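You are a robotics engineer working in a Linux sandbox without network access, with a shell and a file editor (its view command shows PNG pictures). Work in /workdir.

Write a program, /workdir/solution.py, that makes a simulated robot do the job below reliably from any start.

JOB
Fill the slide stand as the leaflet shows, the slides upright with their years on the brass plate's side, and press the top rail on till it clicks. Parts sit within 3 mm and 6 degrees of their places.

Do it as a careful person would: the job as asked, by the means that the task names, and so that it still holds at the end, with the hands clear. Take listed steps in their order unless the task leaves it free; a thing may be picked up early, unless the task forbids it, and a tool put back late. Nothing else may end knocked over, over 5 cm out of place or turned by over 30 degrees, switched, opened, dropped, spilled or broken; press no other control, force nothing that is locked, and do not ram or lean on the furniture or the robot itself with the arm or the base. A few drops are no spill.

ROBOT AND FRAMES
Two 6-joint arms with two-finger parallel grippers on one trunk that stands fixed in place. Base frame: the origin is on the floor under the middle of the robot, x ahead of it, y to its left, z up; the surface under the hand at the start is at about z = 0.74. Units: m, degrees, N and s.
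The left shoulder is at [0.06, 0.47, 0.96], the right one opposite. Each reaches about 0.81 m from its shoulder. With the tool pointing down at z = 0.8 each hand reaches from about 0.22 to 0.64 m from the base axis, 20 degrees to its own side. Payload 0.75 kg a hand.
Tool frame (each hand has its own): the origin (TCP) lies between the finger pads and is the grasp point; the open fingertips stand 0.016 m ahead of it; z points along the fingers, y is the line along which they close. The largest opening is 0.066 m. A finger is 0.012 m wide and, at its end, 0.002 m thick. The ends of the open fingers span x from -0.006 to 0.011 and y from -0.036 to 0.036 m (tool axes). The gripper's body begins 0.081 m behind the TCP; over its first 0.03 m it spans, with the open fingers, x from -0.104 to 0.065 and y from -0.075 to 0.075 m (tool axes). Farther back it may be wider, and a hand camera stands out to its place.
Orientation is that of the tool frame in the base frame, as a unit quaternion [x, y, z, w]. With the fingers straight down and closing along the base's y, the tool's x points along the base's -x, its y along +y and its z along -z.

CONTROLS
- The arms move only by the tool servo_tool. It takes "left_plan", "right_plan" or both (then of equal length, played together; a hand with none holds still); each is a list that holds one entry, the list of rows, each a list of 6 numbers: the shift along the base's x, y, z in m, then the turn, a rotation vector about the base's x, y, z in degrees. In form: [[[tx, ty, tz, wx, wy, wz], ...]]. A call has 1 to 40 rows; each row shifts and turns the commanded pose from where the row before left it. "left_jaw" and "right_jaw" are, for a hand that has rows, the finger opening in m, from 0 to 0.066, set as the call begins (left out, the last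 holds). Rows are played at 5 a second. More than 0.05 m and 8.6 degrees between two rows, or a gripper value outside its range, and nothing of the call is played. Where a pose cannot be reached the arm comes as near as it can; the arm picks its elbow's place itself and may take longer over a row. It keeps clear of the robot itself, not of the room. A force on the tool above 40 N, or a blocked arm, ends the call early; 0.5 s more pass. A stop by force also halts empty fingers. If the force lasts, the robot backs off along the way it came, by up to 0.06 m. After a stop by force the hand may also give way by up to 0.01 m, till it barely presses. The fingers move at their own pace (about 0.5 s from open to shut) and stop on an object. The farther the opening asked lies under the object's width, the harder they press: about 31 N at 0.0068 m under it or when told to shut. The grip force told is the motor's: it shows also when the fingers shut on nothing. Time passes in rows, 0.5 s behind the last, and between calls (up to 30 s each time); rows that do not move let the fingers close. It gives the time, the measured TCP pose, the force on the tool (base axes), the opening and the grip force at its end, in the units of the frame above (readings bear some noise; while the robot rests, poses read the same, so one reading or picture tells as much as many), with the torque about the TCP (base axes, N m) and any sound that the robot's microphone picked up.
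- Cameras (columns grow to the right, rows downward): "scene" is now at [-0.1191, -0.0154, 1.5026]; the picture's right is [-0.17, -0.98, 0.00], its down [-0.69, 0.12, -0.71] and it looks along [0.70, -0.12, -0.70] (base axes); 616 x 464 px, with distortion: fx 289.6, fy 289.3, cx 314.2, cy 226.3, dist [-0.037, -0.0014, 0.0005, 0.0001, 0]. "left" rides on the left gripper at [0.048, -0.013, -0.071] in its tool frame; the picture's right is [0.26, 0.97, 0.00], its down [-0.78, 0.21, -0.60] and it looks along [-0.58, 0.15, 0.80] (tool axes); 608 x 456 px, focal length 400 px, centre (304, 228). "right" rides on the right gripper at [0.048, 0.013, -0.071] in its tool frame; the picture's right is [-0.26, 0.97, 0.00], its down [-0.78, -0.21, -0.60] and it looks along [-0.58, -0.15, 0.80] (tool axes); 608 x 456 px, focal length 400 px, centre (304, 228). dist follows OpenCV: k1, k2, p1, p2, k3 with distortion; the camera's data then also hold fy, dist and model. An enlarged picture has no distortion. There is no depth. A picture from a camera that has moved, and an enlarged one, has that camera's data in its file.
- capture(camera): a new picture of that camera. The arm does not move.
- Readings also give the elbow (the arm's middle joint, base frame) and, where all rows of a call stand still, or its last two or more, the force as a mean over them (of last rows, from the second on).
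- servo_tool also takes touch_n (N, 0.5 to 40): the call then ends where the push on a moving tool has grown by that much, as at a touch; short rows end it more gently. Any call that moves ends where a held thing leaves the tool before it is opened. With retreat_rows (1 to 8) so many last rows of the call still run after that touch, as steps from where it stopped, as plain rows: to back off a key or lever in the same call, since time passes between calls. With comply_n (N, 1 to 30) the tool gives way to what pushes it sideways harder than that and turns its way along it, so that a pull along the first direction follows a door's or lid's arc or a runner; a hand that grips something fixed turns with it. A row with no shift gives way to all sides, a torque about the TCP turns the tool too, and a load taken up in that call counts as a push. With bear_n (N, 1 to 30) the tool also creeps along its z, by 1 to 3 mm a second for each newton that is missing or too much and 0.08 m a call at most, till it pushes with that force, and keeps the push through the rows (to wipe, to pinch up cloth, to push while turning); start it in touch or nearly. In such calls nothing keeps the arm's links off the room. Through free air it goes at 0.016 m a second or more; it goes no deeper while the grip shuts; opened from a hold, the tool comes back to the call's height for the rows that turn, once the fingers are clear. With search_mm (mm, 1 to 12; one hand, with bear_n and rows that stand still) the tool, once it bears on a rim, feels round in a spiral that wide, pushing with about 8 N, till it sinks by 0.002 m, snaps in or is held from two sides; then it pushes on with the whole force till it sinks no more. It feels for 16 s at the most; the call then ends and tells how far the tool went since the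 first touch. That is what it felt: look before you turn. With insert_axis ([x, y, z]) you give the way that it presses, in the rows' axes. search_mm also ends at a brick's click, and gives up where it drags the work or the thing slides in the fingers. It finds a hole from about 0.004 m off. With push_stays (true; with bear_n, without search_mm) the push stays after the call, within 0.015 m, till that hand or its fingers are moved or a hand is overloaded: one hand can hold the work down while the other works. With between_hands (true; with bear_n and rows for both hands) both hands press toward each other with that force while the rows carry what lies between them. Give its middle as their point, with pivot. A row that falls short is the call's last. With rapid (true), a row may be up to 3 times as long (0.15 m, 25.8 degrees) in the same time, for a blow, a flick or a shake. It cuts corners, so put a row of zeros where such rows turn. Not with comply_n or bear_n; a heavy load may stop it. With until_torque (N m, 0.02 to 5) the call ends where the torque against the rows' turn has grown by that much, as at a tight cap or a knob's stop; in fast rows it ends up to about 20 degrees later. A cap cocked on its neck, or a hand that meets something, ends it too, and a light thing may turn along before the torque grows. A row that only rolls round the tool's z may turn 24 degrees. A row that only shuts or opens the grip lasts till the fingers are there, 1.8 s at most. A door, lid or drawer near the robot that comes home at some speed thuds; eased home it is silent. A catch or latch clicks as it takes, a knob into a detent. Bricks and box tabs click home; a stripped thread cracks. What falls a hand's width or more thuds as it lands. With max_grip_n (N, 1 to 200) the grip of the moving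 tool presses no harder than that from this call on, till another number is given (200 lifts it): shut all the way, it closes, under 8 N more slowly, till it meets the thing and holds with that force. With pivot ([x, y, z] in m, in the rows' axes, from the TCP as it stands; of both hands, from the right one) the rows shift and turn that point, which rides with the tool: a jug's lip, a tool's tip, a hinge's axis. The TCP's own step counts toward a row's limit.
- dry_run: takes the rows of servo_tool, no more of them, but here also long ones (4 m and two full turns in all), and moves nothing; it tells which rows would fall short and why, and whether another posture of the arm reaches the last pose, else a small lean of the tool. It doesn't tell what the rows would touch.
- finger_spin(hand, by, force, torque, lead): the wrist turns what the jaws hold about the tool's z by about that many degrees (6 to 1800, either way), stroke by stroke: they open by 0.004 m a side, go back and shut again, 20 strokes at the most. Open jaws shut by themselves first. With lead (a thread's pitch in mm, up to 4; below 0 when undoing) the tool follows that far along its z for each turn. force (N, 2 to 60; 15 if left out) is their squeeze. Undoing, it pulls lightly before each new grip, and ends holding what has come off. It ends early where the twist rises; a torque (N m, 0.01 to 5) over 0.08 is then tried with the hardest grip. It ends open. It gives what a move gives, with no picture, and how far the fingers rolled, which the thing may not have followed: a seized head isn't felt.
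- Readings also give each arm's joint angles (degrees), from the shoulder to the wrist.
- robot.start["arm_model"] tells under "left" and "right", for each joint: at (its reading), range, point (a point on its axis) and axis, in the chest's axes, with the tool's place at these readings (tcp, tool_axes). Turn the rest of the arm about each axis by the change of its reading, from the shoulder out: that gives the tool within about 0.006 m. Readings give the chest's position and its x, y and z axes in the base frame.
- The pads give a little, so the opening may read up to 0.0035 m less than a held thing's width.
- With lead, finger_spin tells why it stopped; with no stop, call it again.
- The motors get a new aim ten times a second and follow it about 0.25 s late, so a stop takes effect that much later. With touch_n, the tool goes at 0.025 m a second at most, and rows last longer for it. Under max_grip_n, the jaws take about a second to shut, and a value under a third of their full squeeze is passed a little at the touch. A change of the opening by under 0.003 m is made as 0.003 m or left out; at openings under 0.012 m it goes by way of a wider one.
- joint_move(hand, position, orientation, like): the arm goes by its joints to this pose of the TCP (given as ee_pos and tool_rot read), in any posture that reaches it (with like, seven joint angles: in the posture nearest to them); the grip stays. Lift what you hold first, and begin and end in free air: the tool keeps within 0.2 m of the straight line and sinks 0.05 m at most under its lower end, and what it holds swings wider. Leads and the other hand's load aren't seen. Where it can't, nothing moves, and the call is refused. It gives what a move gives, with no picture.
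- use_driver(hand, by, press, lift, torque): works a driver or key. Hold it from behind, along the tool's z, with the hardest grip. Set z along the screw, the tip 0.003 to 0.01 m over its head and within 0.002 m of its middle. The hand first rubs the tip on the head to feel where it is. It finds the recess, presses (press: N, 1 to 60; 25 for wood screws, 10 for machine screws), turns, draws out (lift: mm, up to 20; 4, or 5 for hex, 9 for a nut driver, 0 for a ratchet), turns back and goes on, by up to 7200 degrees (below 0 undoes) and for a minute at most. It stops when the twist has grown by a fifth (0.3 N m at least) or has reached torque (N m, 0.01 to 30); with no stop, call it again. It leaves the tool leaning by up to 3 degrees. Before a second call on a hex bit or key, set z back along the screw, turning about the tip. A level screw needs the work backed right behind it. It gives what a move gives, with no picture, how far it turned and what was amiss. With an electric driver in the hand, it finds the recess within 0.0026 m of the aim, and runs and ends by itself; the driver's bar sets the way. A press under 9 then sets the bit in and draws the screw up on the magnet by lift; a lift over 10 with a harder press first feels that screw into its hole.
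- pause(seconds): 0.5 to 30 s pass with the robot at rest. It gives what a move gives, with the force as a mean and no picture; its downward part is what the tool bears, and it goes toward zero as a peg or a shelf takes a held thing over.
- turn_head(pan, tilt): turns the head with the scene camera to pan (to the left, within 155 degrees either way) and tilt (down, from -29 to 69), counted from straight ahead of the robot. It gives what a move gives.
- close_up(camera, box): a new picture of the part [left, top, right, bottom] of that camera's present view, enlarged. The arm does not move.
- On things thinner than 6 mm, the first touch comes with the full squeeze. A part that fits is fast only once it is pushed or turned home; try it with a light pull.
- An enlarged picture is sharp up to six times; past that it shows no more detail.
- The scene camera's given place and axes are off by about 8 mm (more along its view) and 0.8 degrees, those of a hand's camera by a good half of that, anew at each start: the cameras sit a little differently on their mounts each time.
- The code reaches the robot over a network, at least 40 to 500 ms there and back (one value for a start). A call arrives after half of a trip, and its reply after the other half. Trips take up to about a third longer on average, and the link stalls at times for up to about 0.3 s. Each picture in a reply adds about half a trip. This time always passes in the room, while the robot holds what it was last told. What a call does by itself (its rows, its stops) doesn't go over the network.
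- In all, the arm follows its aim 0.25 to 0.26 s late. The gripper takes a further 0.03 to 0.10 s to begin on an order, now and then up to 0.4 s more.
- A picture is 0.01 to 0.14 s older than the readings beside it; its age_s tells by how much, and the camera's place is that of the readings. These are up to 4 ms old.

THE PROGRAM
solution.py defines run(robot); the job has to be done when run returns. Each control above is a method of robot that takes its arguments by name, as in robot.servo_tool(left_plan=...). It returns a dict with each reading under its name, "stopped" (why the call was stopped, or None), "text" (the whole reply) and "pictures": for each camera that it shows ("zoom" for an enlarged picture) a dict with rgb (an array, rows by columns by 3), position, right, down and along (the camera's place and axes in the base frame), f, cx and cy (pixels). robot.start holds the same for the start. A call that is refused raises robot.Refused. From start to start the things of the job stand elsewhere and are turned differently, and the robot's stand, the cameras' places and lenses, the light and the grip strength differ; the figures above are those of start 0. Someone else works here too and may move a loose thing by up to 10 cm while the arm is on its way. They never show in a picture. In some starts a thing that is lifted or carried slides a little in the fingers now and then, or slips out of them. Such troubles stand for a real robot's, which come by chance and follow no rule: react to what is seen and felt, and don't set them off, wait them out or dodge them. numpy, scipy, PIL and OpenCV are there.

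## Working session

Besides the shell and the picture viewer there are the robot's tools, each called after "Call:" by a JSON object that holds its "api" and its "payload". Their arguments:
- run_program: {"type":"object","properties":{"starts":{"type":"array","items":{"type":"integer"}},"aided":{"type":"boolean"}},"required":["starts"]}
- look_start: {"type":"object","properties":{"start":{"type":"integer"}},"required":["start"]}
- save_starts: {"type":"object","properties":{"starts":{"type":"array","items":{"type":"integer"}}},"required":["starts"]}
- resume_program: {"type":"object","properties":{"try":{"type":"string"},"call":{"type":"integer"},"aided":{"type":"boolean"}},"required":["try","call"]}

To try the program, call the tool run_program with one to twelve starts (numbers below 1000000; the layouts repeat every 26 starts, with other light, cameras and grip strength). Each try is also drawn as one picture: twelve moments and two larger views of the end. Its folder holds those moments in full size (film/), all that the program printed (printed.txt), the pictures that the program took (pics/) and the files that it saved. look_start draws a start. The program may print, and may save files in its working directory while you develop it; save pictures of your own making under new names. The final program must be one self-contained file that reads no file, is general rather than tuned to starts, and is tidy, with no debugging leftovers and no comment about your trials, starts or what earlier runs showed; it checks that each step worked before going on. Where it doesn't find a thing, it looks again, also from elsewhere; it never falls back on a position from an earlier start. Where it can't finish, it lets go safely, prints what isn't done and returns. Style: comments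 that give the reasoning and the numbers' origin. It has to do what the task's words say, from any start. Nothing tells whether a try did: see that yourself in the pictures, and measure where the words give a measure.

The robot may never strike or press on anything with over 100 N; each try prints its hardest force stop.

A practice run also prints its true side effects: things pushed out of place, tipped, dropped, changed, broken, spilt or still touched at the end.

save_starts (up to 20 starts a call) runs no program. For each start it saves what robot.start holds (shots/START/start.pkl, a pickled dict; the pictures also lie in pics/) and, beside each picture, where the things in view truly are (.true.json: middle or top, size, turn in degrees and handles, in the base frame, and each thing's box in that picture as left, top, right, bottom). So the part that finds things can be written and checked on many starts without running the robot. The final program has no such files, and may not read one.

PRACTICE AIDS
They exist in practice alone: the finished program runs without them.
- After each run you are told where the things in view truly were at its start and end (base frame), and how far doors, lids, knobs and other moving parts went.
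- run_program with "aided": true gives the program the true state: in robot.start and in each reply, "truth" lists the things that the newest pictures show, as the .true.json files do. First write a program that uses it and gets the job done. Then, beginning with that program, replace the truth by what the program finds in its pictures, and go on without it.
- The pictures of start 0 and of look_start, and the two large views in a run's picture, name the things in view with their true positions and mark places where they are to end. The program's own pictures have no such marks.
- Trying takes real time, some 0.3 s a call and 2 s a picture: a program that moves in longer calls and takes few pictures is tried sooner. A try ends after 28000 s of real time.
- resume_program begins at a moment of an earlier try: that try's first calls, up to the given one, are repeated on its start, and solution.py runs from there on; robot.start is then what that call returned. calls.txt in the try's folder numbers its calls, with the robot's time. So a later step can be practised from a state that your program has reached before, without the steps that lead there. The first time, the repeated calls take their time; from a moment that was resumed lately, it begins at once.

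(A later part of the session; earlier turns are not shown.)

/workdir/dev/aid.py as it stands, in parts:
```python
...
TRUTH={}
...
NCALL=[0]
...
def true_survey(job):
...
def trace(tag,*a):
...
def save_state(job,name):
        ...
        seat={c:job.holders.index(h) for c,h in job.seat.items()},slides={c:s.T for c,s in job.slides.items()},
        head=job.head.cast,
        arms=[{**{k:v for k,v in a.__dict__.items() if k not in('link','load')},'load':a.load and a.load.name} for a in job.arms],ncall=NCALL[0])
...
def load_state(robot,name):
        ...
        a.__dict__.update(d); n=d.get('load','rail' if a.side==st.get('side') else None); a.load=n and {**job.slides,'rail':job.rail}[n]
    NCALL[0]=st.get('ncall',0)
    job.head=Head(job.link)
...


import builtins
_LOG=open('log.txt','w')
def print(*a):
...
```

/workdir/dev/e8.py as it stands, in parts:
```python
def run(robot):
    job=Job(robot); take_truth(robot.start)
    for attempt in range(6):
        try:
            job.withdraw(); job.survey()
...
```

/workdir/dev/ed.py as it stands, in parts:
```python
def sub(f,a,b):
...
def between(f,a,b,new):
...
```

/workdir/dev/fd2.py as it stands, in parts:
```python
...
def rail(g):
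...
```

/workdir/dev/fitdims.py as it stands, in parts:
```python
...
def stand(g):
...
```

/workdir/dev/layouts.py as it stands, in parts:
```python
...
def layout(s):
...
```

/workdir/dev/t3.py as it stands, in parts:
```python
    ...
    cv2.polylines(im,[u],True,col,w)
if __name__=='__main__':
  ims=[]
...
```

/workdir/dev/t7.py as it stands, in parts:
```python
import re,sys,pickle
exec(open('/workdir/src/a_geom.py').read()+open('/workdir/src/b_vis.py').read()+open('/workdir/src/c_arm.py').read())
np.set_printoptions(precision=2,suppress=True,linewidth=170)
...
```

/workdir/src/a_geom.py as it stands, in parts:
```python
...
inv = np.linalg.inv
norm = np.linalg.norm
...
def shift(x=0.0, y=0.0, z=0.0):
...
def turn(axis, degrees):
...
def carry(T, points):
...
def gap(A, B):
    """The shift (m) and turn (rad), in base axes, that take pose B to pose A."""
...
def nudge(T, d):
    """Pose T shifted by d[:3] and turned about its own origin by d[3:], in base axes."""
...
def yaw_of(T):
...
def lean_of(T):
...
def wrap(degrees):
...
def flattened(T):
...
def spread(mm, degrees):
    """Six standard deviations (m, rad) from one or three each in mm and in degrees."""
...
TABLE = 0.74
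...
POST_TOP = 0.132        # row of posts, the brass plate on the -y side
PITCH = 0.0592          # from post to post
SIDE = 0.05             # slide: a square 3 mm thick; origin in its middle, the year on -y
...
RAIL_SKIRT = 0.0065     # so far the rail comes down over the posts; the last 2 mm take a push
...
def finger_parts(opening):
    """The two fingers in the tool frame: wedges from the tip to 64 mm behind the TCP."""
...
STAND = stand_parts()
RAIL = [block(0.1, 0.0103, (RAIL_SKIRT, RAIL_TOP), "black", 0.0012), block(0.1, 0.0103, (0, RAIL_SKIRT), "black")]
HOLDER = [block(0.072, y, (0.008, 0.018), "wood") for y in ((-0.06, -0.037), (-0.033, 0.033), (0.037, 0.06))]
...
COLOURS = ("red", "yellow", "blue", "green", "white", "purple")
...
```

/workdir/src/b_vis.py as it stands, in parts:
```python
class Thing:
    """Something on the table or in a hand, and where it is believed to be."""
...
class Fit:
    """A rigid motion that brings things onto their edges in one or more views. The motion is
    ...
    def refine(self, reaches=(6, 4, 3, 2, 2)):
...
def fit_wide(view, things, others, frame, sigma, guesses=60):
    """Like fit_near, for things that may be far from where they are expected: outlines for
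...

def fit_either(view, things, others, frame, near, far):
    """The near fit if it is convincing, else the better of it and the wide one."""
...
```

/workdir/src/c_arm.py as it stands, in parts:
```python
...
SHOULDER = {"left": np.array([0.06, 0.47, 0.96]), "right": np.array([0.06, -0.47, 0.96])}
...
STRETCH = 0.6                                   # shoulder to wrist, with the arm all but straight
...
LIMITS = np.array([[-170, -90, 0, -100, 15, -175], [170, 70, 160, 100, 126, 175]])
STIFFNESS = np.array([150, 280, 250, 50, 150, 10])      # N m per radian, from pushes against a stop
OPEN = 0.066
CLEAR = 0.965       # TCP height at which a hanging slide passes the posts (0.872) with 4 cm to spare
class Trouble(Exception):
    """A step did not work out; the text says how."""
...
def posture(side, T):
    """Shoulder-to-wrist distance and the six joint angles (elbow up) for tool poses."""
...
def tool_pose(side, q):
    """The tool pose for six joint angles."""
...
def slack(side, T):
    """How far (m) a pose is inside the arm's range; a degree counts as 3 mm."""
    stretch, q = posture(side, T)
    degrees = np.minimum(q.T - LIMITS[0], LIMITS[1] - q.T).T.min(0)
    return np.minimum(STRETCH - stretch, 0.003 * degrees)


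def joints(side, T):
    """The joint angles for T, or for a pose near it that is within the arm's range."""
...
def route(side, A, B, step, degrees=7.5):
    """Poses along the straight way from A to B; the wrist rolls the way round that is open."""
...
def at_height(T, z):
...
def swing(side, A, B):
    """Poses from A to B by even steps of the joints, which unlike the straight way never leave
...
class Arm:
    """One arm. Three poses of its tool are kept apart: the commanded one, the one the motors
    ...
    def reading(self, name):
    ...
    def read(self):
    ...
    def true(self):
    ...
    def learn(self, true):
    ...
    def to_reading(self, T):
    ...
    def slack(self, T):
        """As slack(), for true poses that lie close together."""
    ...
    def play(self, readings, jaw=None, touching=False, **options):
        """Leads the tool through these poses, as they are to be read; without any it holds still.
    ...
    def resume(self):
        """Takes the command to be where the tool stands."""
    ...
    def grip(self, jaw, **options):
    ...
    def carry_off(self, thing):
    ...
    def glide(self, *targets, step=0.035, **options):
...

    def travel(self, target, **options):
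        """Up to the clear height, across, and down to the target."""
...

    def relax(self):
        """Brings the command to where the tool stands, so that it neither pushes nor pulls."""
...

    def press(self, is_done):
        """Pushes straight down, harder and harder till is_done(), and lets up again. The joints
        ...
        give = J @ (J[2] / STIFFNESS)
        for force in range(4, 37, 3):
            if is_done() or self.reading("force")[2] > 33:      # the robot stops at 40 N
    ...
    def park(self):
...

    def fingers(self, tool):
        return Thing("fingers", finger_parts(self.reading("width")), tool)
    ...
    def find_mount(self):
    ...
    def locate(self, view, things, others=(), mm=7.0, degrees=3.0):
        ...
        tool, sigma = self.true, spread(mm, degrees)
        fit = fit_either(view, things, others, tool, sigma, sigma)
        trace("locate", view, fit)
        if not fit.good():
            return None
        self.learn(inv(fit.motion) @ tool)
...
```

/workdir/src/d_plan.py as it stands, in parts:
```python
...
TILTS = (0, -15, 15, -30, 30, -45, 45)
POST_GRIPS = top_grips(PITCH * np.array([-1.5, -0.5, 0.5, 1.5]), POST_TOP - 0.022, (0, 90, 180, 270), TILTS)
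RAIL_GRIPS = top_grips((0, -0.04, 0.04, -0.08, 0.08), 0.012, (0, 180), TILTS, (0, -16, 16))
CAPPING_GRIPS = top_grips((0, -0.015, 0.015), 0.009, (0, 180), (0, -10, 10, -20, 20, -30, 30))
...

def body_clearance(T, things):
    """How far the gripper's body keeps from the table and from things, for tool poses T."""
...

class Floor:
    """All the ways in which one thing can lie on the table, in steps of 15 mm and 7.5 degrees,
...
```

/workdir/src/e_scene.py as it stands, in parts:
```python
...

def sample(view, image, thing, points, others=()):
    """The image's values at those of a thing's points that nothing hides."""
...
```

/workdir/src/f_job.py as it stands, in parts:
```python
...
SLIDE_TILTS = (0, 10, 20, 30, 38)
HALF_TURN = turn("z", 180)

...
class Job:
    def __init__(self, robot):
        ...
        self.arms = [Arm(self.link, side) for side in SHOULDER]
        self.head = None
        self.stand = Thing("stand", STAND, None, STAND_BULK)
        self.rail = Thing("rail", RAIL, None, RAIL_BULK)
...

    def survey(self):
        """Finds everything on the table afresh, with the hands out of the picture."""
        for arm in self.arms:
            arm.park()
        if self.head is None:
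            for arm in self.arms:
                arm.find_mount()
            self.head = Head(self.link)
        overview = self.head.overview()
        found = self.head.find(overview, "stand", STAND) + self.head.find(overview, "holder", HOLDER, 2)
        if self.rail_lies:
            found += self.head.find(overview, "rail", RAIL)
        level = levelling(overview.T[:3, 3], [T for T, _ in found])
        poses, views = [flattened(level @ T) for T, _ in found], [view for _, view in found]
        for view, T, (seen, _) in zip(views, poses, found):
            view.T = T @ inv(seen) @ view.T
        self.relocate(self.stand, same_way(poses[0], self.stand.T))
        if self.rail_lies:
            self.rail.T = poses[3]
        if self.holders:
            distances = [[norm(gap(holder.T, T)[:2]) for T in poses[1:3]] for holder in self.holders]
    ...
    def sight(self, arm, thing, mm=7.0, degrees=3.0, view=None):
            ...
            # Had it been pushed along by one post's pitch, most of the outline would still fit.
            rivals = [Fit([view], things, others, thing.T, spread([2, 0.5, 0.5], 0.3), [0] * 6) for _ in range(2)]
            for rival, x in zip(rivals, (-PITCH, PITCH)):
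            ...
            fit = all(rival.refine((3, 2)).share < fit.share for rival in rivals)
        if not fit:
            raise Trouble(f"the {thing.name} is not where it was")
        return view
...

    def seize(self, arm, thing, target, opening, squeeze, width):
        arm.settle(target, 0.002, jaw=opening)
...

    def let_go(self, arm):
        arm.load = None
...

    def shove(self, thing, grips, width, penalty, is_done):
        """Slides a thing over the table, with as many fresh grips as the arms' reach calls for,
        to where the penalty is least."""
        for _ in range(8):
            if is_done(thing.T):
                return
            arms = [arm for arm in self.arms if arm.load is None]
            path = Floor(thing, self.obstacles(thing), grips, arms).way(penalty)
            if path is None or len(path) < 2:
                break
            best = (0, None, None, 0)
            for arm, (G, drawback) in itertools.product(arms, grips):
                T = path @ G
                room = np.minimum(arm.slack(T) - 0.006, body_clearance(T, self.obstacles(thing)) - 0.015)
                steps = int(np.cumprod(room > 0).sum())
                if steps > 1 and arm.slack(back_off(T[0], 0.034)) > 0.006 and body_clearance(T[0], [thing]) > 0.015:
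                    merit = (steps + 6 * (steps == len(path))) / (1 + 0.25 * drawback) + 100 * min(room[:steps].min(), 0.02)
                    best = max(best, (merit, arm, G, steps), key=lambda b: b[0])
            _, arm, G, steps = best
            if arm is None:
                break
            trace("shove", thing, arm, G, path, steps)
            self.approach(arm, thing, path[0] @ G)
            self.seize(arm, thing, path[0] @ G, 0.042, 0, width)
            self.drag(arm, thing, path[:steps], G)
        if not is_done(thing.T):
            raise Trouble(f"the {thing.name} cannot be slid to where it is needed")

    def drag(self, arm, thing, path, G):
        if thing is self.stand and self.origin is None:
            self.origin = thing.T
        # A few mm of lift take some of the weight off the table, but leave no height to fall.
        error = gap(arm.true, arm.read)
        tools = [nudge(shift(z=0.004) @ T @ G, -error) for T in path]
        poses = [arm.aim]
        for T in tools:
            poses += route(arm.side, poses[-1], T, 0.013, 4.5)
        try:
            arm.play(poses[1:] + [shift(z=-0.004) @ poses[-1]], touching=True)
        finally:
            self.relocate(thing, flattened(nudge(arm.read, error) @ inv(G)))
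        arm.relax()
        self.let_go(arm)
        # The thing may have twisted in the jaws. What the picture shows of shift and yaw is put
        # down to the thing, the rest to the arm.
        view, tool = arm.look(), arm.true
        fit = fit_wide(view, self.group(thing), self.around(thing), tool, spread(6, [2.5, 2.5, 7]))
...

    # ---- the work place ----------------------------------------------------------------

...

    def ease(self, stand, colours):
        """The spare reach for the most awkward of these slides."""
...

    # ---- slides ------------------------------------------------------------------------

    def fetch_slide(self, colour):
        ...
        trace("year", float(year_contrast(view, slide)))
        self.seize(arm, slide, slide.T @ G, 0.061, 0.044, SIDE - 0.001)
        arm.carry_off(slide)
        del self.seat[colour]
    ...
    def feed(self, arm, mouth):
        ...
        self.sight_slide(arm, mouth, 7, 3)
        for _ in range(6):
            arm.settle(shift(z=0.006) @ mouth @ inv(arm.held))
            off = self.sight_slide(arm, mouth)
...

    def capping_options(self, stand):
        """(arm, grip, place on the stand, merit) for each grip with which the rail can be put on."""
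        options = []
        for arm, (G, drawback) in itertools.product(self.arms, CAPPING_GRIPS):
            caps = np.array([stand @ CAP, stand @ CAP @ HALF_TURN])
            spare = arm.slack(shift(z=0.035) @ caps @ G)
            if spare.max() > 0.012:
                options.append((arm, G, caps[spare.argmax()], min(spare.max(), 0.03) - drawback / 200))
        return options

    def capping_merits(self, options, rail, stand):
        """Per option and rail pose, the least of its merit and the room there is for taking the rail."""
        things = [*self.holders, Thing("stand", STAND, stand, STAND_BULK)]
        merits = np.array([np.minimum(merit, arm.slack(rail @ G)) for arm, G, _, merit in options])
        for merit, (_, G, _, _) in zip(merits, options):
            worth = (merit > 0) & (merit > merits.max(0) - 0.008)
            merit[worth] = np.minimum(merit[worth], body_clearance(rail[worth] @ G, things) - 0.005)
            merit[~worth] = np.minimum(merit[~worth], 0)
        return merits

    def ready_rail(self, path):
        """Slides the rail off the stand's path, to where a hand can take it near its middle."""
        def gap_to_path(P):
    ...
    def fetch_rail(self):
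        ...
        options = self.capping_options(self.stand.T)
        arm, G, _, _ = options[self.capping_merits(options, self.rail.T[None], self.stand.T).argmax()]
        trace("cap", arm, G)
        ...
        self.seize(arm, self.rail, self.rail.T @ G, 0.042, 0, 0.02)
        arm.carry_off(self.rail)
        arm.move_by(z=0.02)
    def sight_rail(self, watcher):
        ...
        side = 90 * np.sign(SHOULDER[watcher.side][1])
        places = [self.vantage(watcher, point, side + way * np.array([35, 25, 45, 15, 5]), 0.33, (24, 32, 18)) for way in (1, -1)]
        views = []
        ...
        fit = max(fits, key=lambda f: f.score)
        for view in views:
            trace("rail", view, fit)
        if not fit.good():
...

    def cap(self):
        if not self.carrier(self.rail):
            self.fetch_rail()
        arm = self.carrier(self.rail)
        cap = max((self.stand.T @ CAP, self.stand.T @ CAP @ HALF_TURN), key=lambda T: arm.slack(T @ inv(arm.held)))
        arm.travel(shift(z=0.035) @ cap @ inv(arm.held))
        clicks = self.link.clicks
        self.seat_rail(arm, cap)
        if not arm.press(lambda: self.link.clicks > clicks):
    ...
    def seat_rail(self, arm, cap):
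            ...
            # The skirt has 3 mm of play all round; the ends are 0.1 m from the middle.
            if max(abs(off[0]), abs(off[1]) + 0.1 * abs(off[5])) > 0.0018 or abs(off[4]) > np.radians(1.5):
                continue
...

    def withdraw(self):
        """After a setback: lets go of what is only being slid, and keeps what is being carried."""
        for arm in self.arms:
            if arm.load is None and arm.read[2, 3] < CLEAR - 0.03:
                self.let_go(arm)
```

View /workdir/pics/s.png

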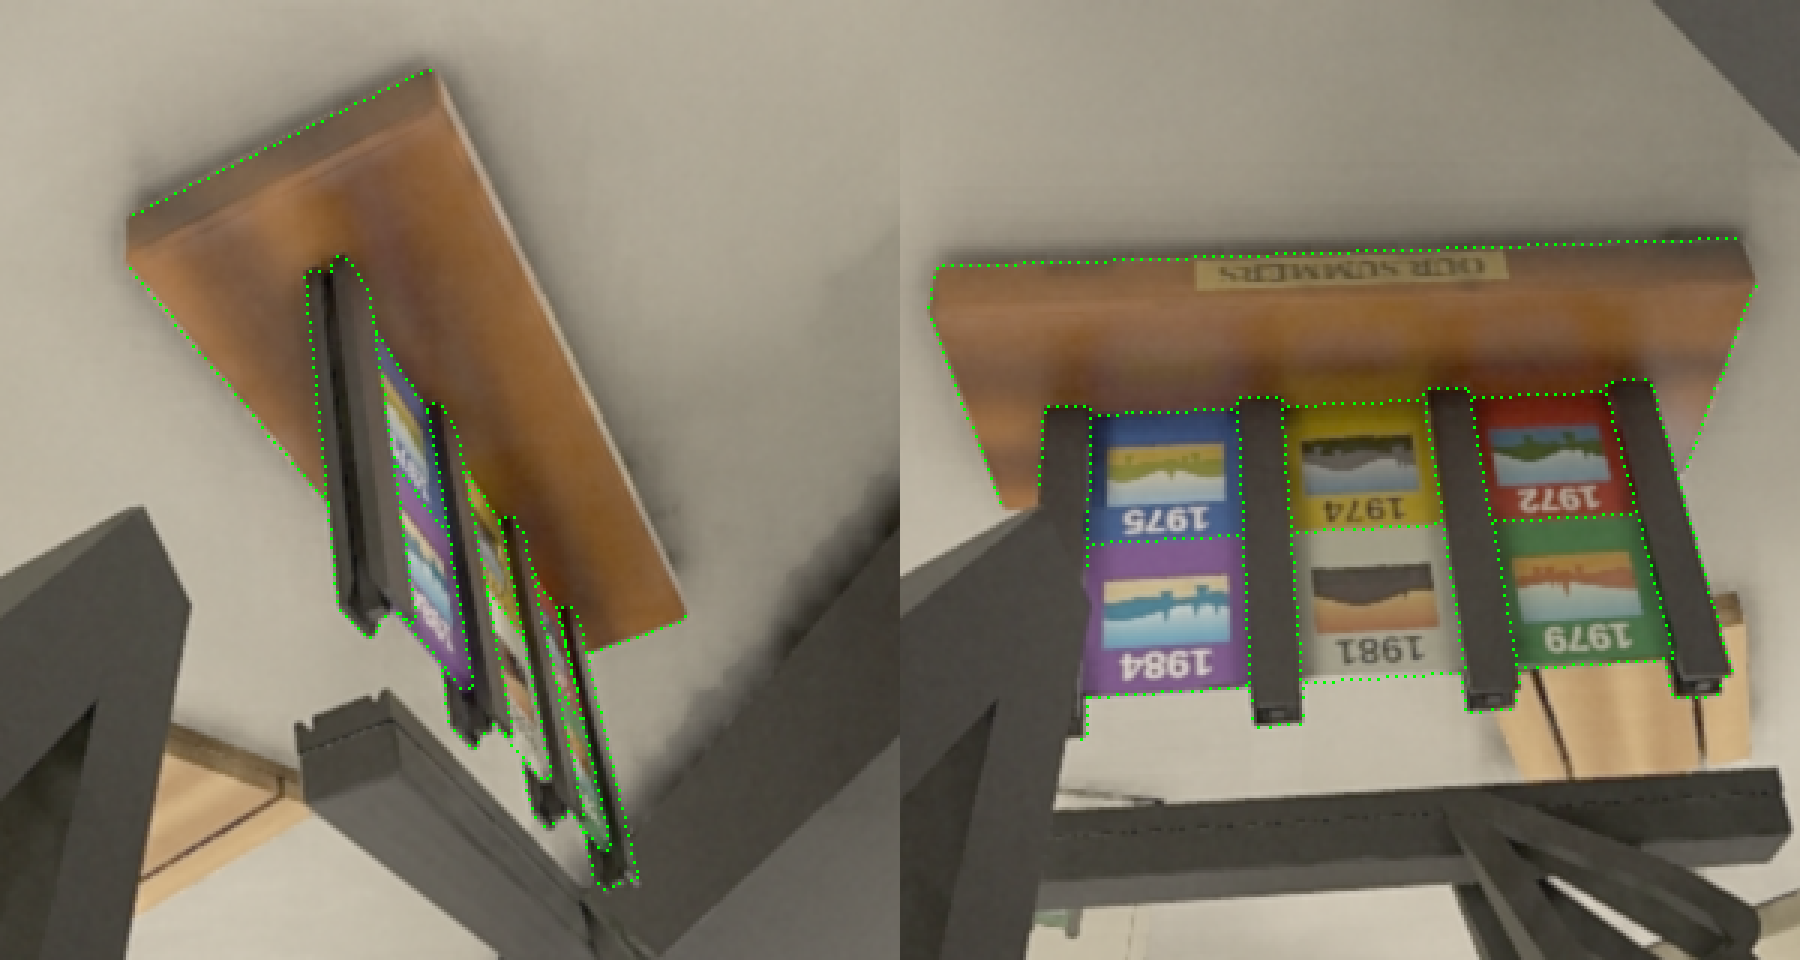

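```bash
cd /workdir/dev; cat > p.py <<'E'
from ed import *
# --- arm
sub('c_arm.py','''    """How far (m) a pose is inside the arm's range; a degree counts as 3 mm."""
    stretch, q = posture(side, T)
    degrees = np.minimum(q.T - LIMITS[0], LIMITS[1] - q.T).T.min(0)
    return np.minimum(STRETCH - stretch, 0.003 * degrees)
''','''    """How far (m) a pose is inside the arm's range; a degree counts as 3 mm. The straighter the
    wrist, the farther its two rolling joints must go to turn the tool by a degree."""
    stretch, q = posture(side, T)
    degrees = np.minimum(q.T - LIMITS[0], LIMITS[1] - q.T).T
    degrees[[3, 5]] *= np.sin(np.radians(q[4]))
    return np.minimum(STRETCH - stretch, 0.003 * degrees.min(0))
''')
between('c_arm.py','    def travel(self','    def relax(','''    def travel(self, *targets, **options):
        """Up to the clear height, across by way of the targets, and down to the last."""
        targets = [self.to_reading(T) for T in targets]
        above = [at_height(T, max(T[2, 3], CLEAR)) for T in (self.aim, *targets)]
        across = [T for A, B in zip(above, above[1:]) for T in swing(self.side, A, B)]
        self.play(route(self.side, self.aim, above[0], 0.035) + across
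                  + route(self.side, above[-1], targets[-1], 0.035), **options)

''')
between('c_arm.py','    def press(self','        for force in range','''    def give(self):
        """The joints are springs: so far must the command be moved for the tool to lift with 1 N
        and to do nothing else. (A command that is merely higher also pulls sideways.)"""
        q = posture(self.side, self.read)[1]
        J = np.array([gap(tool_pose(self.side, q + e), self.read) for e in 0.1 * np.eye(6)]).T / np.radians(0.1)
        return J @ (J[2] / STIFFNESS)

    def press(self, is_done):
        """Pushes straight down, harder and harder till is_done(), and lets up again."""
        start, give, trim = self.read, self.give(), np.zeros(6)
''')
sub('c_arm.py','''    def fingers(self, tool):''','''    def feel_table(self):
        """Lowers the hand in small steps till a fingertip meets the table, which tells its true
        height. The force reading is mostly friction, so the sign is that the hand stays behind."""
        for _ in range(8):
            self.move_by(z=-0.004, step=0.004, touching=True)
            if self.read[2, 3] - self.aim[2, 3] > 0.004:
                tips = np.vstack([carry(self.true, part.corners) for part in finger_parts(self.reading("width"))])
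                trace("felt", float(1e3 * (tips[:, 2].min() - TABLE)))
                return self.learn(shift(z=TABLE - tips[:, 2].min()) @ self.true)
        raise Trouble("the table is not felt")

    def fingers(self, tool):''')
sub('c_arm.py','''        fit = fit_either(view, things, others, tool, sigma, sigma)
''','''        fit = fit_either(view, things, others, tool, sigma, sigma)
        if things[0].parts is RAIL:
            fit = slid_along(fit, things[0].T)
''')
sub('b_vis.py','''def fit_either(''','''def slid_along(fit, bar):
    """The long edges of a bar fit anywhere along its length; only the ends tell where it is."""
    along = np.r_[fit.frame[:3, :3].T @ bar[:3, 0], 0, 0, 0]
    starts = [fit.d + along * s for s in (0, -0.016, -0.008, 0.008, 0.016)]
    return max((Fit(fit.views, fit.things, fit.others, fit.frame, fit.sigma, d).refine((10, 6, 4, 3, 2, 2))
                for d in starts), key=lambda f: f.score)


def fit_either(''')
# --- plan
between('d_plan.py','def body_clearance','class Floor','''def clearance(T, points, things):
    """How far points of the tool keep from things, for tool poses T."""
    points, least = points @ np.swapaxes(T[..., :3, :3], -1, -2) + T[..., None, :3, 3], np.inf
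    for thing in things:
        local = carry(inv(thing.T), points)
        local[..., :2] = np.abs(local[..., :2])
        for box in thing.bulk:
            least = np.minimum(least, (local - box).max(-1).min(-1))
    return least


def body_clearance(T, things):
    """How far the gripper's body keeps from the table and from things."""
    return np.minimum((T[..., 2, :3] @ BODY.T).min(-1) + T[..., 2, 3] - TABLE, clearance(T, BODY, things))


def finger_clearance(T, opening, things):
    corners = np.array([part.corners for part in finger_parts(opening)])
    points = [corners[:, :4] + s * (corners[:, 4:] - corners[:, :4]) for s in np.linspace(0, 1, 6)]
    return clearance(T, np.reshape(points, (-1, 3)), things)


''')
sub('d_plan.py','''POST_GRIPS = top_grips(PITCH * np.array([-1.5, -0.5, 0.5, 1.5]), POST_TOP - 0.022, (0, 90, 180, 270), TILTS)
''','''POST_GRIPS = top_grips(PITCH * np.array([-1.5, -0.5, 0.5, 1.5]), POST_TOP - 0.022, (0, 180), TILTS)
BARE_POST_GRIPS = top_grips(PITCH * np.array([-1.5, -0.5, 0.5, 1.5]), POST_TOP - 0.022, (0, 90, 180, 270), TILTS)
''')
# --- scene
sub('e_scene.py','''def sample(view''','''def grounded(eye, T):
    """Pose T moved along the line of sight, which a picture tells least well, onto the table."""
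    return flattened(shift(*(T[:3, 3] - eye) * (TABLE - T[2, 3]) / (T[2, 3] - eye[2])) @ T)


def sample(view''')
# --- job
between('f_job.py','    def survey(self)','        if self.rail_lies:\n            self.rail.T = poses','''    def survey(self):
        """Finds everything on the table afresh, with the hands out of the picture."""
        for arm in sorted(self.arms, key=lambda a: a.load is not None):
            arm.park()
        if self.head is None:
            for arm in self.arms:
                arm.find_mount()
            self.head = Head(self.link)
        overview = self.head.overview()
        found = self.head.find(overview, "stand", STAND) + self.head.find(overview, "holder", HOLDER, 2)
        if self.level is None:
            self.level = levelling(overview.T[:3, 3], [T for T, _ in found])
        if self.rail_lies:
            found += self.head.find(overview, "rail", RAIL)
        eye = carry(self.level, overview.T[:3, 3])
        poses, views = [grounded(eye, self.level @ T) for T, _ in found], [view for _, view in found]
        for view, T, (seen, _) in zip(views, poses, found):
            view.T = T @ inv(seen) @ view.T
        self.relocate(self.stand, same_way(poses[0], self.stand.T))
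''')
sub('f_job.py','self.head = None\n','self.head = self.level = None\n')
between('f_job.py','            rivals = [Fit','        if not fit:\n','''            for x in (-PITCH, PITCH):
                moved = [Thing(t.name, t.parts, thing.T @ shift(x) @ inv(thing.T) @ t.T) for t in things]
                if Fit([view], moved, others, thing.T, spread([2, 0.5, 0.5], 0.3)).refine((3, 2)).share > fit.share + 0.1:
                    raise Trouble("the stand is not where it was")
''')
between('f_job.py','    def seize(self','    def let_go(','''    def seize(self, arm, thing, G, width):
        """Takes the stand or the rail from above, with the jaws as wide open as there is room for."""
        target, others = thing.T @ G, self.obstacles(thing)
        self.approach(arm, thing, target)
        if thing is self.rail:      # one plain bar does not show well how far away it is
            opening = next((w for w in (OPEN, 0.054) if finger_clearance(target, w, others) > 0.008), NARROW)
            arm.settle(shift(z=0.008) @ target, 0.002, jaw=opening)
            arm.feel_table()
            arm.glide(target, step=0.005)
        else:
            arm.settle(target, 0.002, jaw=NARROW)
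        if abs(arm.grip(0) - width) > 0.004:
            raise Trouble(f"the grip on the {thing.name} failed")

''')
between('f_job.py','    def shove(self','    # ---- the work place','''    def shove(self, thing, grips, width, penalty, is_done):
        """Slides a thing over the table, with as many fresh grips as the arms' reach calls for,
        to where the penalty is least."""
        for _ in range(8):
            if is_done(thing.T):
                return
            arms, others = [arm for arm in self.arms if arm.load is None], self.obstacles(thing)
            path = Floor(thing, others, grips, arms).way(penalty)
            if path is None or len(path) < 2:
                break
            if thing is self.stand:
                # It may twist in the jaws; after under a quarter turn it is still plain which end is which.
                path = path[np.cumprod(np.abs(wrap(yaw_of(path) - yaw_of(thing.T))) < 80) > 0]
            best = (0, None, None, 0)
            for arm, (G, drawback) in itertools.product(arms, grips):
                T = path @ G
                room = np.minimum(arm.slack(T) - 0.006, body_clearance(T, others) - 0.015)
                steps = int(np.cumprod(room > 0).sum())
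                if (steps > 1 and arm.slack(back_off(T[0], 0.034)) > 0.006 and body_clearance(T[0], [thing]) > 0.015
                        and finger_clearance(T[0], NARROW, others) > 0.002):
                    merit = (steps + 6 * (steps == len(path))) / (1 + 0.25 * drawback) + 100 * min(room[:steps].min(), 0.02)
                    best = max(best, (merit, arm, G, steps), key=lambda b: b[0])
            _, arm, G, steps = best
            if arm is None:
                break
            trace("shove", thing, arm, G, path, steps)
            self.seize(arm, thing, G, width)
            self.drag(arm, thing, path[:steps], G)
            self.survey()
        if not is_done(thing.T):
            raise Trouble(f"the {thing.name} cannot be slid to where it is needed")

    def drag(self, arm, thing, path, G):
        if thing is self.stand and self.origin is None:
            self.origin = thing.T
        # The hand takes most of the weight (the stand's is 7 N), or friction would twist the
        # thing out of the jaws, but it leaves no height to fall.
        error, lift = gap(arm.true, arm.read), (5 if thing is self.stand else 2) * arm.give()[2]
        tools = [nudge(shift(z=lift) @ T @ G, -error) for T in path]
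        poses = [arm.aim]
        for T in tools + [shift(z=-lift) @ tools[-1]]:
            poses += route(arm.side, poses[-1], T, 0.013, 4.5)
        try:
            arm.play(poses[1:], touching=True)
        finally:
            self.relocate(thing, flattened(nudge(arm.read, error) @ inv(G)))
        trace("dragged", thing.T[:2, 3].round(3), round(yaw_of(thing.T)))
        arm.relax()
        self.let_go(arm)

''')
sub('f_job.py','HALF_TURN = turn','NARROW = 0.042      # an opening for taking a post or the rail where there is little room\nHALF_TURN = turn')
sub('f_job.py','''        self.seize(arm, slide, slide.T @ G, 0.061, 0.044, SIDE - 0.001)
''','''        arm.settle(slide.T @ G, 0.002, jaw=0.061)
        if abs(arm.grip(SIDE - 0.006) - SIDE) > 0.004:
            raise Trouble(f"the grip on the {colour} slide failed")
''')
between('f_job.py','    def ease(self','    # ---- slides','''    def cap_reach(self, arm, G, stand):
        """The spare reach for putting the rail, held by grip G, on the stand: one way round and
        the other. A hand that leans away from its shoulder leaves the other no room to watch."""
        T = np.array([[shift(z=z) @ stand @ CAP @ way @ G for way in (np.eye(4), HALF_TURN)] for z in (0.035, 0)])
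        return np.minimum(arm.slack(T), 0.04 - 0.1 * T[..., 1, 2] * np.sign(SHOULDER[arm.side][1])).min(0)

    def ease(self, stand, names):
        """The spare reach for the most awkward of these parts, with the stand at poses `stand`."""
        def spares(name):
            if name in self.slides:
                return [option[2] for option in self.slide_options(name, stand)]
            arm = self.carrier(self.rail)
            grips = [(arm, inv(arm.held))] if arm else [(a, top_grip(0, 0.009, 0, 0)) for a in self.arms]
            return [self.cap_reach(a, G, stand).max(0) for a, G in grips]

        return np.min([np.max([np.full(stand.shape[:-2], -1.0)] + spares(name), axis=0) for name in names], axis=0)

    def bring_stand(self, name):
        """The two shoulders are 0.94 m apart, so the stand has to be close before the robot for
        both hands to reach into it. It is slid there, and the rail out of its way first."""
        def penalty(P):
            cost = np.full(len(P), np.inf)
            near = (P[:, 0, 3] < 0.46) & (np.abs(P[:, 1, 3]) < 0.2)
            if near.any():
                cost[near] = 40 * np.maximum(0.035 - self.ease(P[near], to_do), 0)
            return cost

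        in_hand = any(arm.load for arm in self.arms)
        to_do = [name] if in_hand else [c for c in COLOURS if c not in self.placed] + ["rail"]
        if self.ease(self.stand.T, [name]) > 0.008 and (self.placed or in_hand or self.ease(self.stand.T, to_do) > 0.02):
            return
        grips = POST_GRIPS if self.placed else BARE_POST_GRIPS
        path = Floor(self.stand, self.holders, grips, [arm for arm in self.arms if arm.load is None]).way(penalty)
        if path is None:
            raise Trouble("there is no room to bring the stand within reach")
        if self.rail_lies:
            self.ready_rail(path)
        self.shove(self.stand, grips, 0.0125, penalty, lambda T: self.ease(T, to_do) > 0.02)

''')
between('f_job.py','    def capping_options(self','    def ready_rail','''    def capping_options(self, stand):
        """(arm, grip, merit) for each grip with which the rail can be put on."""
        options = []
        for arm, (G, drawback) in itertools.product(self.arms, CAPPING_GRIPS):
            spare = self.cap_reach(arm, G, stand).max()
            if spare > 0.015 or drawback == 0:
                options.append((arm, G, min(spare, 0.03) - drawback / 200))
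        return options

    def capping_merits(self, options, rail, stand):
        """Per option and rail pose, the least of its merit and the room there is for taking the rail."""
        things = [*self.holders, Thing("stand", STAND, stand, STAND_BULK)]
        merits = np.array([np.minimum(merit, arm.slack(rail @ G)) for arm, G, merit in options])
        for merit, (_, G, _) in zip(merits, options):
            worth = (merit > 0) & (merit > merits.max(0) - 0.008)
            T = rail[worth] @ G
            room = np.minimum(body_clearance(T, things) - 0.005, finger_clearance(T, NARROW, things) + 0.006)
            merit[worth] = np.minimum(merit[worth], room)
            merit[~worth] = np.minimum(merit[~worth], 0)
        return merits

''')
between('f_job.py','        arm, G, _, _ = options[','        arm.carry_off(self.rail)','''        arm, G, _ = options[self.capping_merits(options, self.rail.T[None], self.stand.T).argmax()]
        trace("cap", arm, G)
        self.seize(arm, self.rail, G, 0.02)
''')
between('f_job.py','        places = [self.vantage(watcher','        for view in views:\n            trace("rail"','''        *places, middle = [self.vantage(watcher, point, side + way * np.array([35, 25, 45, 15, 5]), 0.33, (24, 32, 18))
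                           for way in (1, -1, 0)]
        first, second = sorted(places, key=lambda T: norm(gap(T, watcher.true)[:3]))
        if norm(gap(first, watcher.true)[:3]) > 0.02:
            watcher.travel(middle, first, jaw=OPEN)
        views = [self.sight(watcher, self.stand)]
        watcher.travel(middle, second)
        views.append(self.sight(watcher, self.stand))
        sigma = spread([9, 6, 6], 3)
        fit = max((Fit(views, [rail], stand, rail.T, sigma, fit_wide(view, [rail], stand, rail.T, sigma).d).refine((10, 6, 4, 3))
                   for view in views), key=lambda f: f.score)
        fit = slid_along(fit, rail.T)
''')
between('f_job.py','    def cap(self)','        arm.travel(shift(z=0.035) @ cap','''    def cap(self):
        self.bring_stand("rail")
        if not self.carrier(self.rail):
            self.fetch_rail()
        arm = self.carrier(self.rail)
        cap = self.stand.T @ CAP @ turn("z", 180 * self.cap_reach(arm, inv(arm.held), self.stand.T).argmax())
        self.other(arm).park()
''')
sub('f_job.py','''        for _ in range(6):
            arm.settle(shift(z=RAIL_SKIRT''','''        for attempt in range(6):
            arm.settle(shift(z=RAIL_SKIRT''')
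sub('f_job.py','0.1 * abs(off[5])) > 0.0018 or','0.1 * abs(off[5])) > 0.002 + 0.0003 * attempt or')
sub('f_job.py','''        self.let_go(arm)

    def seat_rail''','''        self.let_go(arm)
        self.other(arm).park()

    def seat_rail''')
between('f_job.py','    def withdraw(self)',None,'''    def withdraw(self):
        """After a setback: lets go of what is only being slid, and keeps what is being carried."""
        for arm in self.arms:
            arm.resume()
            if arm.load is None and arm.read[2, 3] < CLEAR - 0.03:
                self.let_go(arm)
''')
E
python3 p.py; sed -i "s/head=job.head.cast,/head=job.head.cast,level=job.level,/; s/    NCALL\[0\]=st.get('ncall',0)/    NCALL[0]=st.get('ncall',0); job.level=st.get('level'); job.plate_found=True/" aid.py; cat sim.py; cat layouts.py | head -30
```

```text
"""Kinematic stand-in: checks the planning of all layouts without the simulator."""
from dv import *
import sys
import dv
exec(open('aid.py').read().replace("Link.call=call",""))
VERB='-v' in sys.argv
class R:
    def __init__(s,n): s.start=start(n); s.n=n
def fake(job):
    L=job.link; L.now=dict(L.now)
    def setp(a,T): L.now[a.side+'_ee_pos']=T[:3,3]; L.now[a.side+'_tool_rot']=Rotation.from_matrix(T[:3,:3]).as_quat()
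    def play(a,readings,jaw=None,touching=False,**o):
        NCALL[0]+=1
        for T in readings:
            T=drawn_in(a.side,T); sl=slack(a.side,T); job.worst=min(job.worst,sl)
            if sl<0: print('   slack',a.side,round(sl,3),T[:3,3],posture(a.side,T)[1].round(0))
        if readings:
            d=norm(T[:3,3]-readings[-1][:3,3])
            if d>0.002 and VERB: print('   drawn in',round(d,3))
            setp(a,T); a.aim=a.read
        if jaw is not None: L.now[a.side+'_width']=jaw
    Arm.play=play
    Arm.look=lambda a:None
    Job.sight=lambda *a,**k:None
    def take(s,arm,thing,target,o,q,w):
        s.park(s.other(arm)); arm.travel(back_off(target,.075)); arm.glide(back_off(target,.034),target)
    Job.take=take
    def drag(s,arm,thing,path,G):
        job.legs.append(thing.name[0]+str(len(path))); arm.play(list(path@G)); s.relocate(thing,path[-1]); s.let_go(arm)
    Job.drag=drag
    Job.sight_slide=lambda s,arm,slide,held,target:(held,gap(inv(target)@arm.true@held,np.eye(4)))
if not VERB: trace=lambda *a:None
fit_near=lambda *a:None
_tr=trace
trace=lambda t,*a: None if a[0] is None else _tr(t,*a)
dv.trace=trace; dv.fit_near=fit_near
for n in [int(a) for a in sys.argv[1:] if a.isdigit()] or range(26):
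    t0=time.time(); job=Job(R(n)); job.worst=1; job.legs=[]; fake(job); job.park(*job.arms)
    for k,(c,y) in layout(n).items(): TRUTH[k]=dict(centre=c,yaw=y)
    job.link.call=lambda *a,**k:None
    true_survey(job); home=job.stand.T
    try:
        job.bring_stand(); w=job.stand.T
        for c in COLOURS: job.fill(c)
        arm,held,cap=job.cap()
        if hasattr(job,'put_back'):
            job.rail.T=cap; job.capped=True; job.origin=home; job.put_back(); job.legs.append(f'off {norm(job.stand.T[:2,3]-home[:2,3]):.3f} {wrap(yaw_of(job.stand.T)-yaw_of(home)):.0f}')
        print(n,'ok',job.legs,w[:2,3],round(yaw_of(w)),'worst',round(job.worst,3),round(time.time()-t0),'s')
    except Trouble as e: print(n,'TROUBLE',e,job.legs)
import json, numpy as np
def layout(s):
    T={}
    for c in ['scene','left','right']:
        for t in json.load(open(f'/workdir/shots/{s%26}/pics/000_{c}.true.json'))['things']:
            n=t['name']
            if 'framed' in n: n=n.split()[0]
            elif n=='slide stand': n='stand'
            elif n=='top rail': n='rail'
            else: continue
            T[n]=(np.array(t['centre']),t['yaw'])
    for h,(a,b,c) in dict(HL=('yellow','blue','purple'),HR=('green','white','red')).items():
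        p=(T[a][0]+(T[b][0]+T[c][0])/2)/2; p[2]=0.749
        T[h]=(p,T[a][1])
    return T
```

```bash
cd /workdir/dev; cat > sim.py <<'E'
"""Kinematic stand-in: checks the planning of all layouts without the simulator."""
import sys,os
os.environ['OMP_NUM_THREADS']=os.environ['OPENBLAS_NUM_THREADS']='1'
exec(open('dv.py').read())
VERB='-v' in sys.argv; SHAKE=int(([a[2:] for a in sys.argv if a.startswith('-d')] or [0])[0])
_print=print
exec(open('aid.py').read().replace("Link.call=call","").replace("open('log.txt','w')","open('/dev/null','w')")); print=_print
class R:
    def __init__(s,n): s.start=start(n); s.n=n
class Good:
    share=1; d=np.zeros(6); motion=np.eye(4)
    def good(s,*a): return True
def fake(job):
    L=job.link; L.now=dict(L.now)
    def setp(a,T): L.now[a.side+'_ee_pos']=T[:3,3]; L.now[a.side+'_tool_rot']=Rotation.from_matrix(T[:3,:3]).as_quat()
    def play(a,readings,jaw=None,touching=False,**o):
        NCALL[0]+=1
        for T in readings:
            U=tool_pose(a.side,joints(a.side,T)); job.worst=max(job.worst,norm(gap(U,T)[:3]) if T[2,3]<0.93 else 0)
        if readings: setp(a,U); a.aim=a.read
        if jaw is not None: L.now[a.side+'_width']=jaw
    Arm.play=play; Arm.look=lambda a:None; Arm.feel_table=lambda a:None; Arm.press=lambda a,f:True
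    Arm.grip=lambda a,j:SIDE if j>0.04 else 0.0163
    Job.sight=lambda *a,**k:None
    Job.survey=lambda s:[a.park() for a in s.arms]
    def drag(s,arm,thing,path,G):
        if thing is s.stand and s.origin is None: s.origin=thing.T
        job.legs.append(thing.name[0]+str(len(path))); arm.play(list(path@G)); s.relocate(thing,path[-1]); s.let_go(arm)
    Job.drag=drag
    Job.sight_slide=lambda s,arm,target,*a:gap(inv(target)@arm.true@arm.held,np.eye(4))
    def sight_rail(s,w):
        point=carry(s.stand.T@CAP,[0,0,0]); side=90*np.sign(SHOULDER[w.side][1]); arm=s.other(w)
        P=[s.vantage(w,point,side+way*np.array([35,25,45,15,5]),0.33,(24,32,18)) for way in (1,-1,0)]
        job.note=f'cap {arm.side[0]} lean {180-lean_of(arm.true):.0f} slack {slack(arm.side,arm.true):.3f} watcher {[round(float(w.slack(p)),3) for p in P]} apart {min(norm(p[:3,3]-carry(arm.true,[0,0,-.11])) for p in P):.3f}'
        s.rail.T=arm.true@arm.held
        return gap(inv(same_way(s.stand.T@CAP,s.rail.T))@s.rail.T,np.eye(4))
    Job.sight_rail=sight_rail
fit_near=lambda *a:Good(); year_contrast=lambda *a:1.; colour_match=lambda *a:1.
_tr=trace
trace=lambda t,*a: None if a[0] is None or not VERB else _tr(t,*a)
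def one(n):
    t0=time.time(); job=Job(R(n)); job.worst=0; job.legs=[]; job.note=''; fake(job); job.survey()
    for k,(c,y) in layout(n).items(): TRUTH[k]=dict(centre=c,yaw=y)
    job.link.call=lambda *a,**k:None
    true_survey(job)
    if SHAKE:
        rng=np.random.default_rng(n+100*SHAKE)
        for _ in range(200):
            a=rng.uniform(0,7); T=shift(*rng.uniform(.05,.1)*np.array([np.cos(a),np.sin(a)]))@job.stand.T
            pts=carry(T,rim(.12,.045,0.005))
            if clearance(np.eye(4),pts,job.obstacles(job.stand))>0.01 and pts[:,0].min()>0.2 and pts[:,0].max()<0.74: job.stand.T=T; break
    home=job.stand.T
    try:
        for c in COLOURS: job.fill(c)
        w=job.stand.T; job.cap(); job.legs.append('|'); job.put_back()
        return f"{n} ok {' '.join(job.legs)} {w[:2,3].round(2)} {yaw_of(w):.0f} clip {job.worst:.3f} {job.note} {time.time()-t0:.0f}s"
    except Trouble as e: return f'{n} TROUBLE {e} {job.legs}'
if __name__=='__main__':
    import multiprocessing as mp
    with mp.Pool(os.cpu_count()) as p:
        for r in p.imap(one,[int(a) for a in sys.argv[1:] if a.isdigit()] or range(26)): print(r)
E
nproc; time python3 sim.py
```

```text
2
0 ok r10 s11 s11 | s11 s5 s7 [ 0.35 -0.04] 170 clip 0.000 cap r lean 0 slack 0.069 watcher [0.101, 0.064, 0.126] apart 0.212 6s
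1 ok r5 s13 | s13 [0.36 0.05] 17 clip 0.000 cap l lean 0 slack 0.070 watcher [0.049, 0.101, 0.128] apart 0.213 4s
2 ok s11 r4 | s11 [0.37 0.1 ] -43 clip 0.000 cap l lean 30 slack 0.028 watcher [0.018, 0.108, 0.129] apart 0.217 3s
3 ok s11 r4 | s11 [ 0.35 -0.14] -176 clip 0.000 cap r lean 30 slack 0.081 watcher [0.115, 0.024, 0.128] apart 0.172 5s
4 ok r9 s12 | s12 [0.39 0.12] -26 clip 0.000 cap l lean 0 slack 0.046 watcher [0.04, 0.11, 0.135] apart 0.212 3s
5 ok r6 s14 | s14 [0.35 0.08] 16 clip 0.000 cap l lean 0 slack 0.101 watcher [0.039, 0.105, 0.126] apart 0.210 6s
6 ok r4 s14 | s14 [0.38 0.11] -23 clip 0.000 cap l lean 0 slack 0.097 watcher [0.02, 0.108, 0.132] apart 0.212 3s
7 ok r7 s11 s7 | s13 s4 [0.35 0.05] 6 clip 0.002 cap l lean 0 slack 0.078 watcher [0.057, 0.101, 0.126] apart 0.210 5s
8 ok r6 s14 | s10 s4 [0.38 0.06] 19 clip 0.000 cap r lean 30 slack 0.049 watcher [0.089, 0.079, 0.131] apart 0.194 4s
9 ok r5 s11 s8 | s13 s3 [ 0.37 -0.07] 175 clip 0.000 cap r lean 30 slack 0.121 watcher [0.102, 0.036, 0.129] apart 0.171 4s
10 ok s13 r5 | s13 [ 0.31 -0.01] 83 clip 0.001 cap r lean 20 slack 0.058 watcher [0.104, 0.113, 0.118] apart 0.253 5s
11 ok r10 s11 s3 | s12 [0.34 0.06] -6 clip 0.005 cap l lean 0 slack 0.087 watcher [0.062, 0.102, 0.124] apart 0.211 5s
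12 ok s6 | s6 [0.3  0.01] 92 clip 0.000 cap r lean 30 slack 0.073 watcher [0.103, 0.122, 0.112] apart 0.257 2s
13 ok s7 | s7 [0.39 0.1 ] -2 clip 0.000 cap l lean 0 slack 0.086 watcher [0.014, 0.107, 0.135] apart 0.212 2s
14 ok r6 s13 s11 | s11 s13 [ 0.37 -0.12] -176 clip 0.003 cap r lean 0 slack 0.108 watcher [0.11, 0.021, 0.131] apart 0.212 6s
15 ok s15 | s15 [ 0.32 -0.  ] 70 clip 0.000 cap r lean 0 slack 0.048 watcher [0.102, 0.106, 0.121] apart 0.210 4s
16 ok s7 | s7 [0.3  0.02] 105 clip 0.000 cap r lean 20 slack 0.097 watcher [0.098, 0.13, 0.107] apart 0.243 3s
17 ok r2 s14 s4 | s16 [ 0.34 -0.05] 175 clip 0.000 cap r lean 0 slack 0.081 watcher [0.102, 0.069, 0.124] apart 0.211 5s
18 ok r11 s11 s5 | s11 s5 [ 0.35 -0.06] 162 clip 0.011 cap l lean 20 slack 0.037 watcher [0.1, 0.084, 0.118] apart 0.196 8s
19 ok r9 s11 | s11 [ 0.38 -0.12] -154 clip 0.009 cap r lean 10 slack 0.052 watcher [0.11, 0.043, 0.134] apart 0.204 3s
20 ok r4 s13 | s13 [0.36 0.07] -3 clip 0.000 cap l lean 30 slack 0.104 watcher [0.04, 0.103, 0.127] apart 0.172 3s
21 ok s5 r2 r2 | s5 [0.34 0.04] 8 clip 0.001 cap l lean 30 slack 0.119 watcher [0.068, 0.102, 0.125] apart 0.159 5s
22 ok r8 s13 | s11 s3 [ 0.39 -0.11] -136 clip 0.000 cap r lean 0 slack 0.094 watcher [0.108, 0.015, 0.133] apart 0.212 4s
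23 ok s11 s5 r3 | s11 s5 [ 0.34 -0.05] -179 clip 0.001 cap r lean 20 slack 0.127 watcher [0.102, 0.07, 0.124] apart 0.177 8s
24 ok r4 s9 | s9 [0.37 0.1 ] -20 clip 0.000 cap l lean 0 slack 0.068 watcher [0.017, 0.107, 0.13] apart 0.211 4s
25 ok r3 s7 | s7 [ 0.33 -0.06] 177 clip 0.000 cap l lean 30 slack 0.042 watcher [0.12, 0.081, 0.108] apart 0.178 4s
real	0m57.723s
user	1m49.624s
sys	0m2.207s
```

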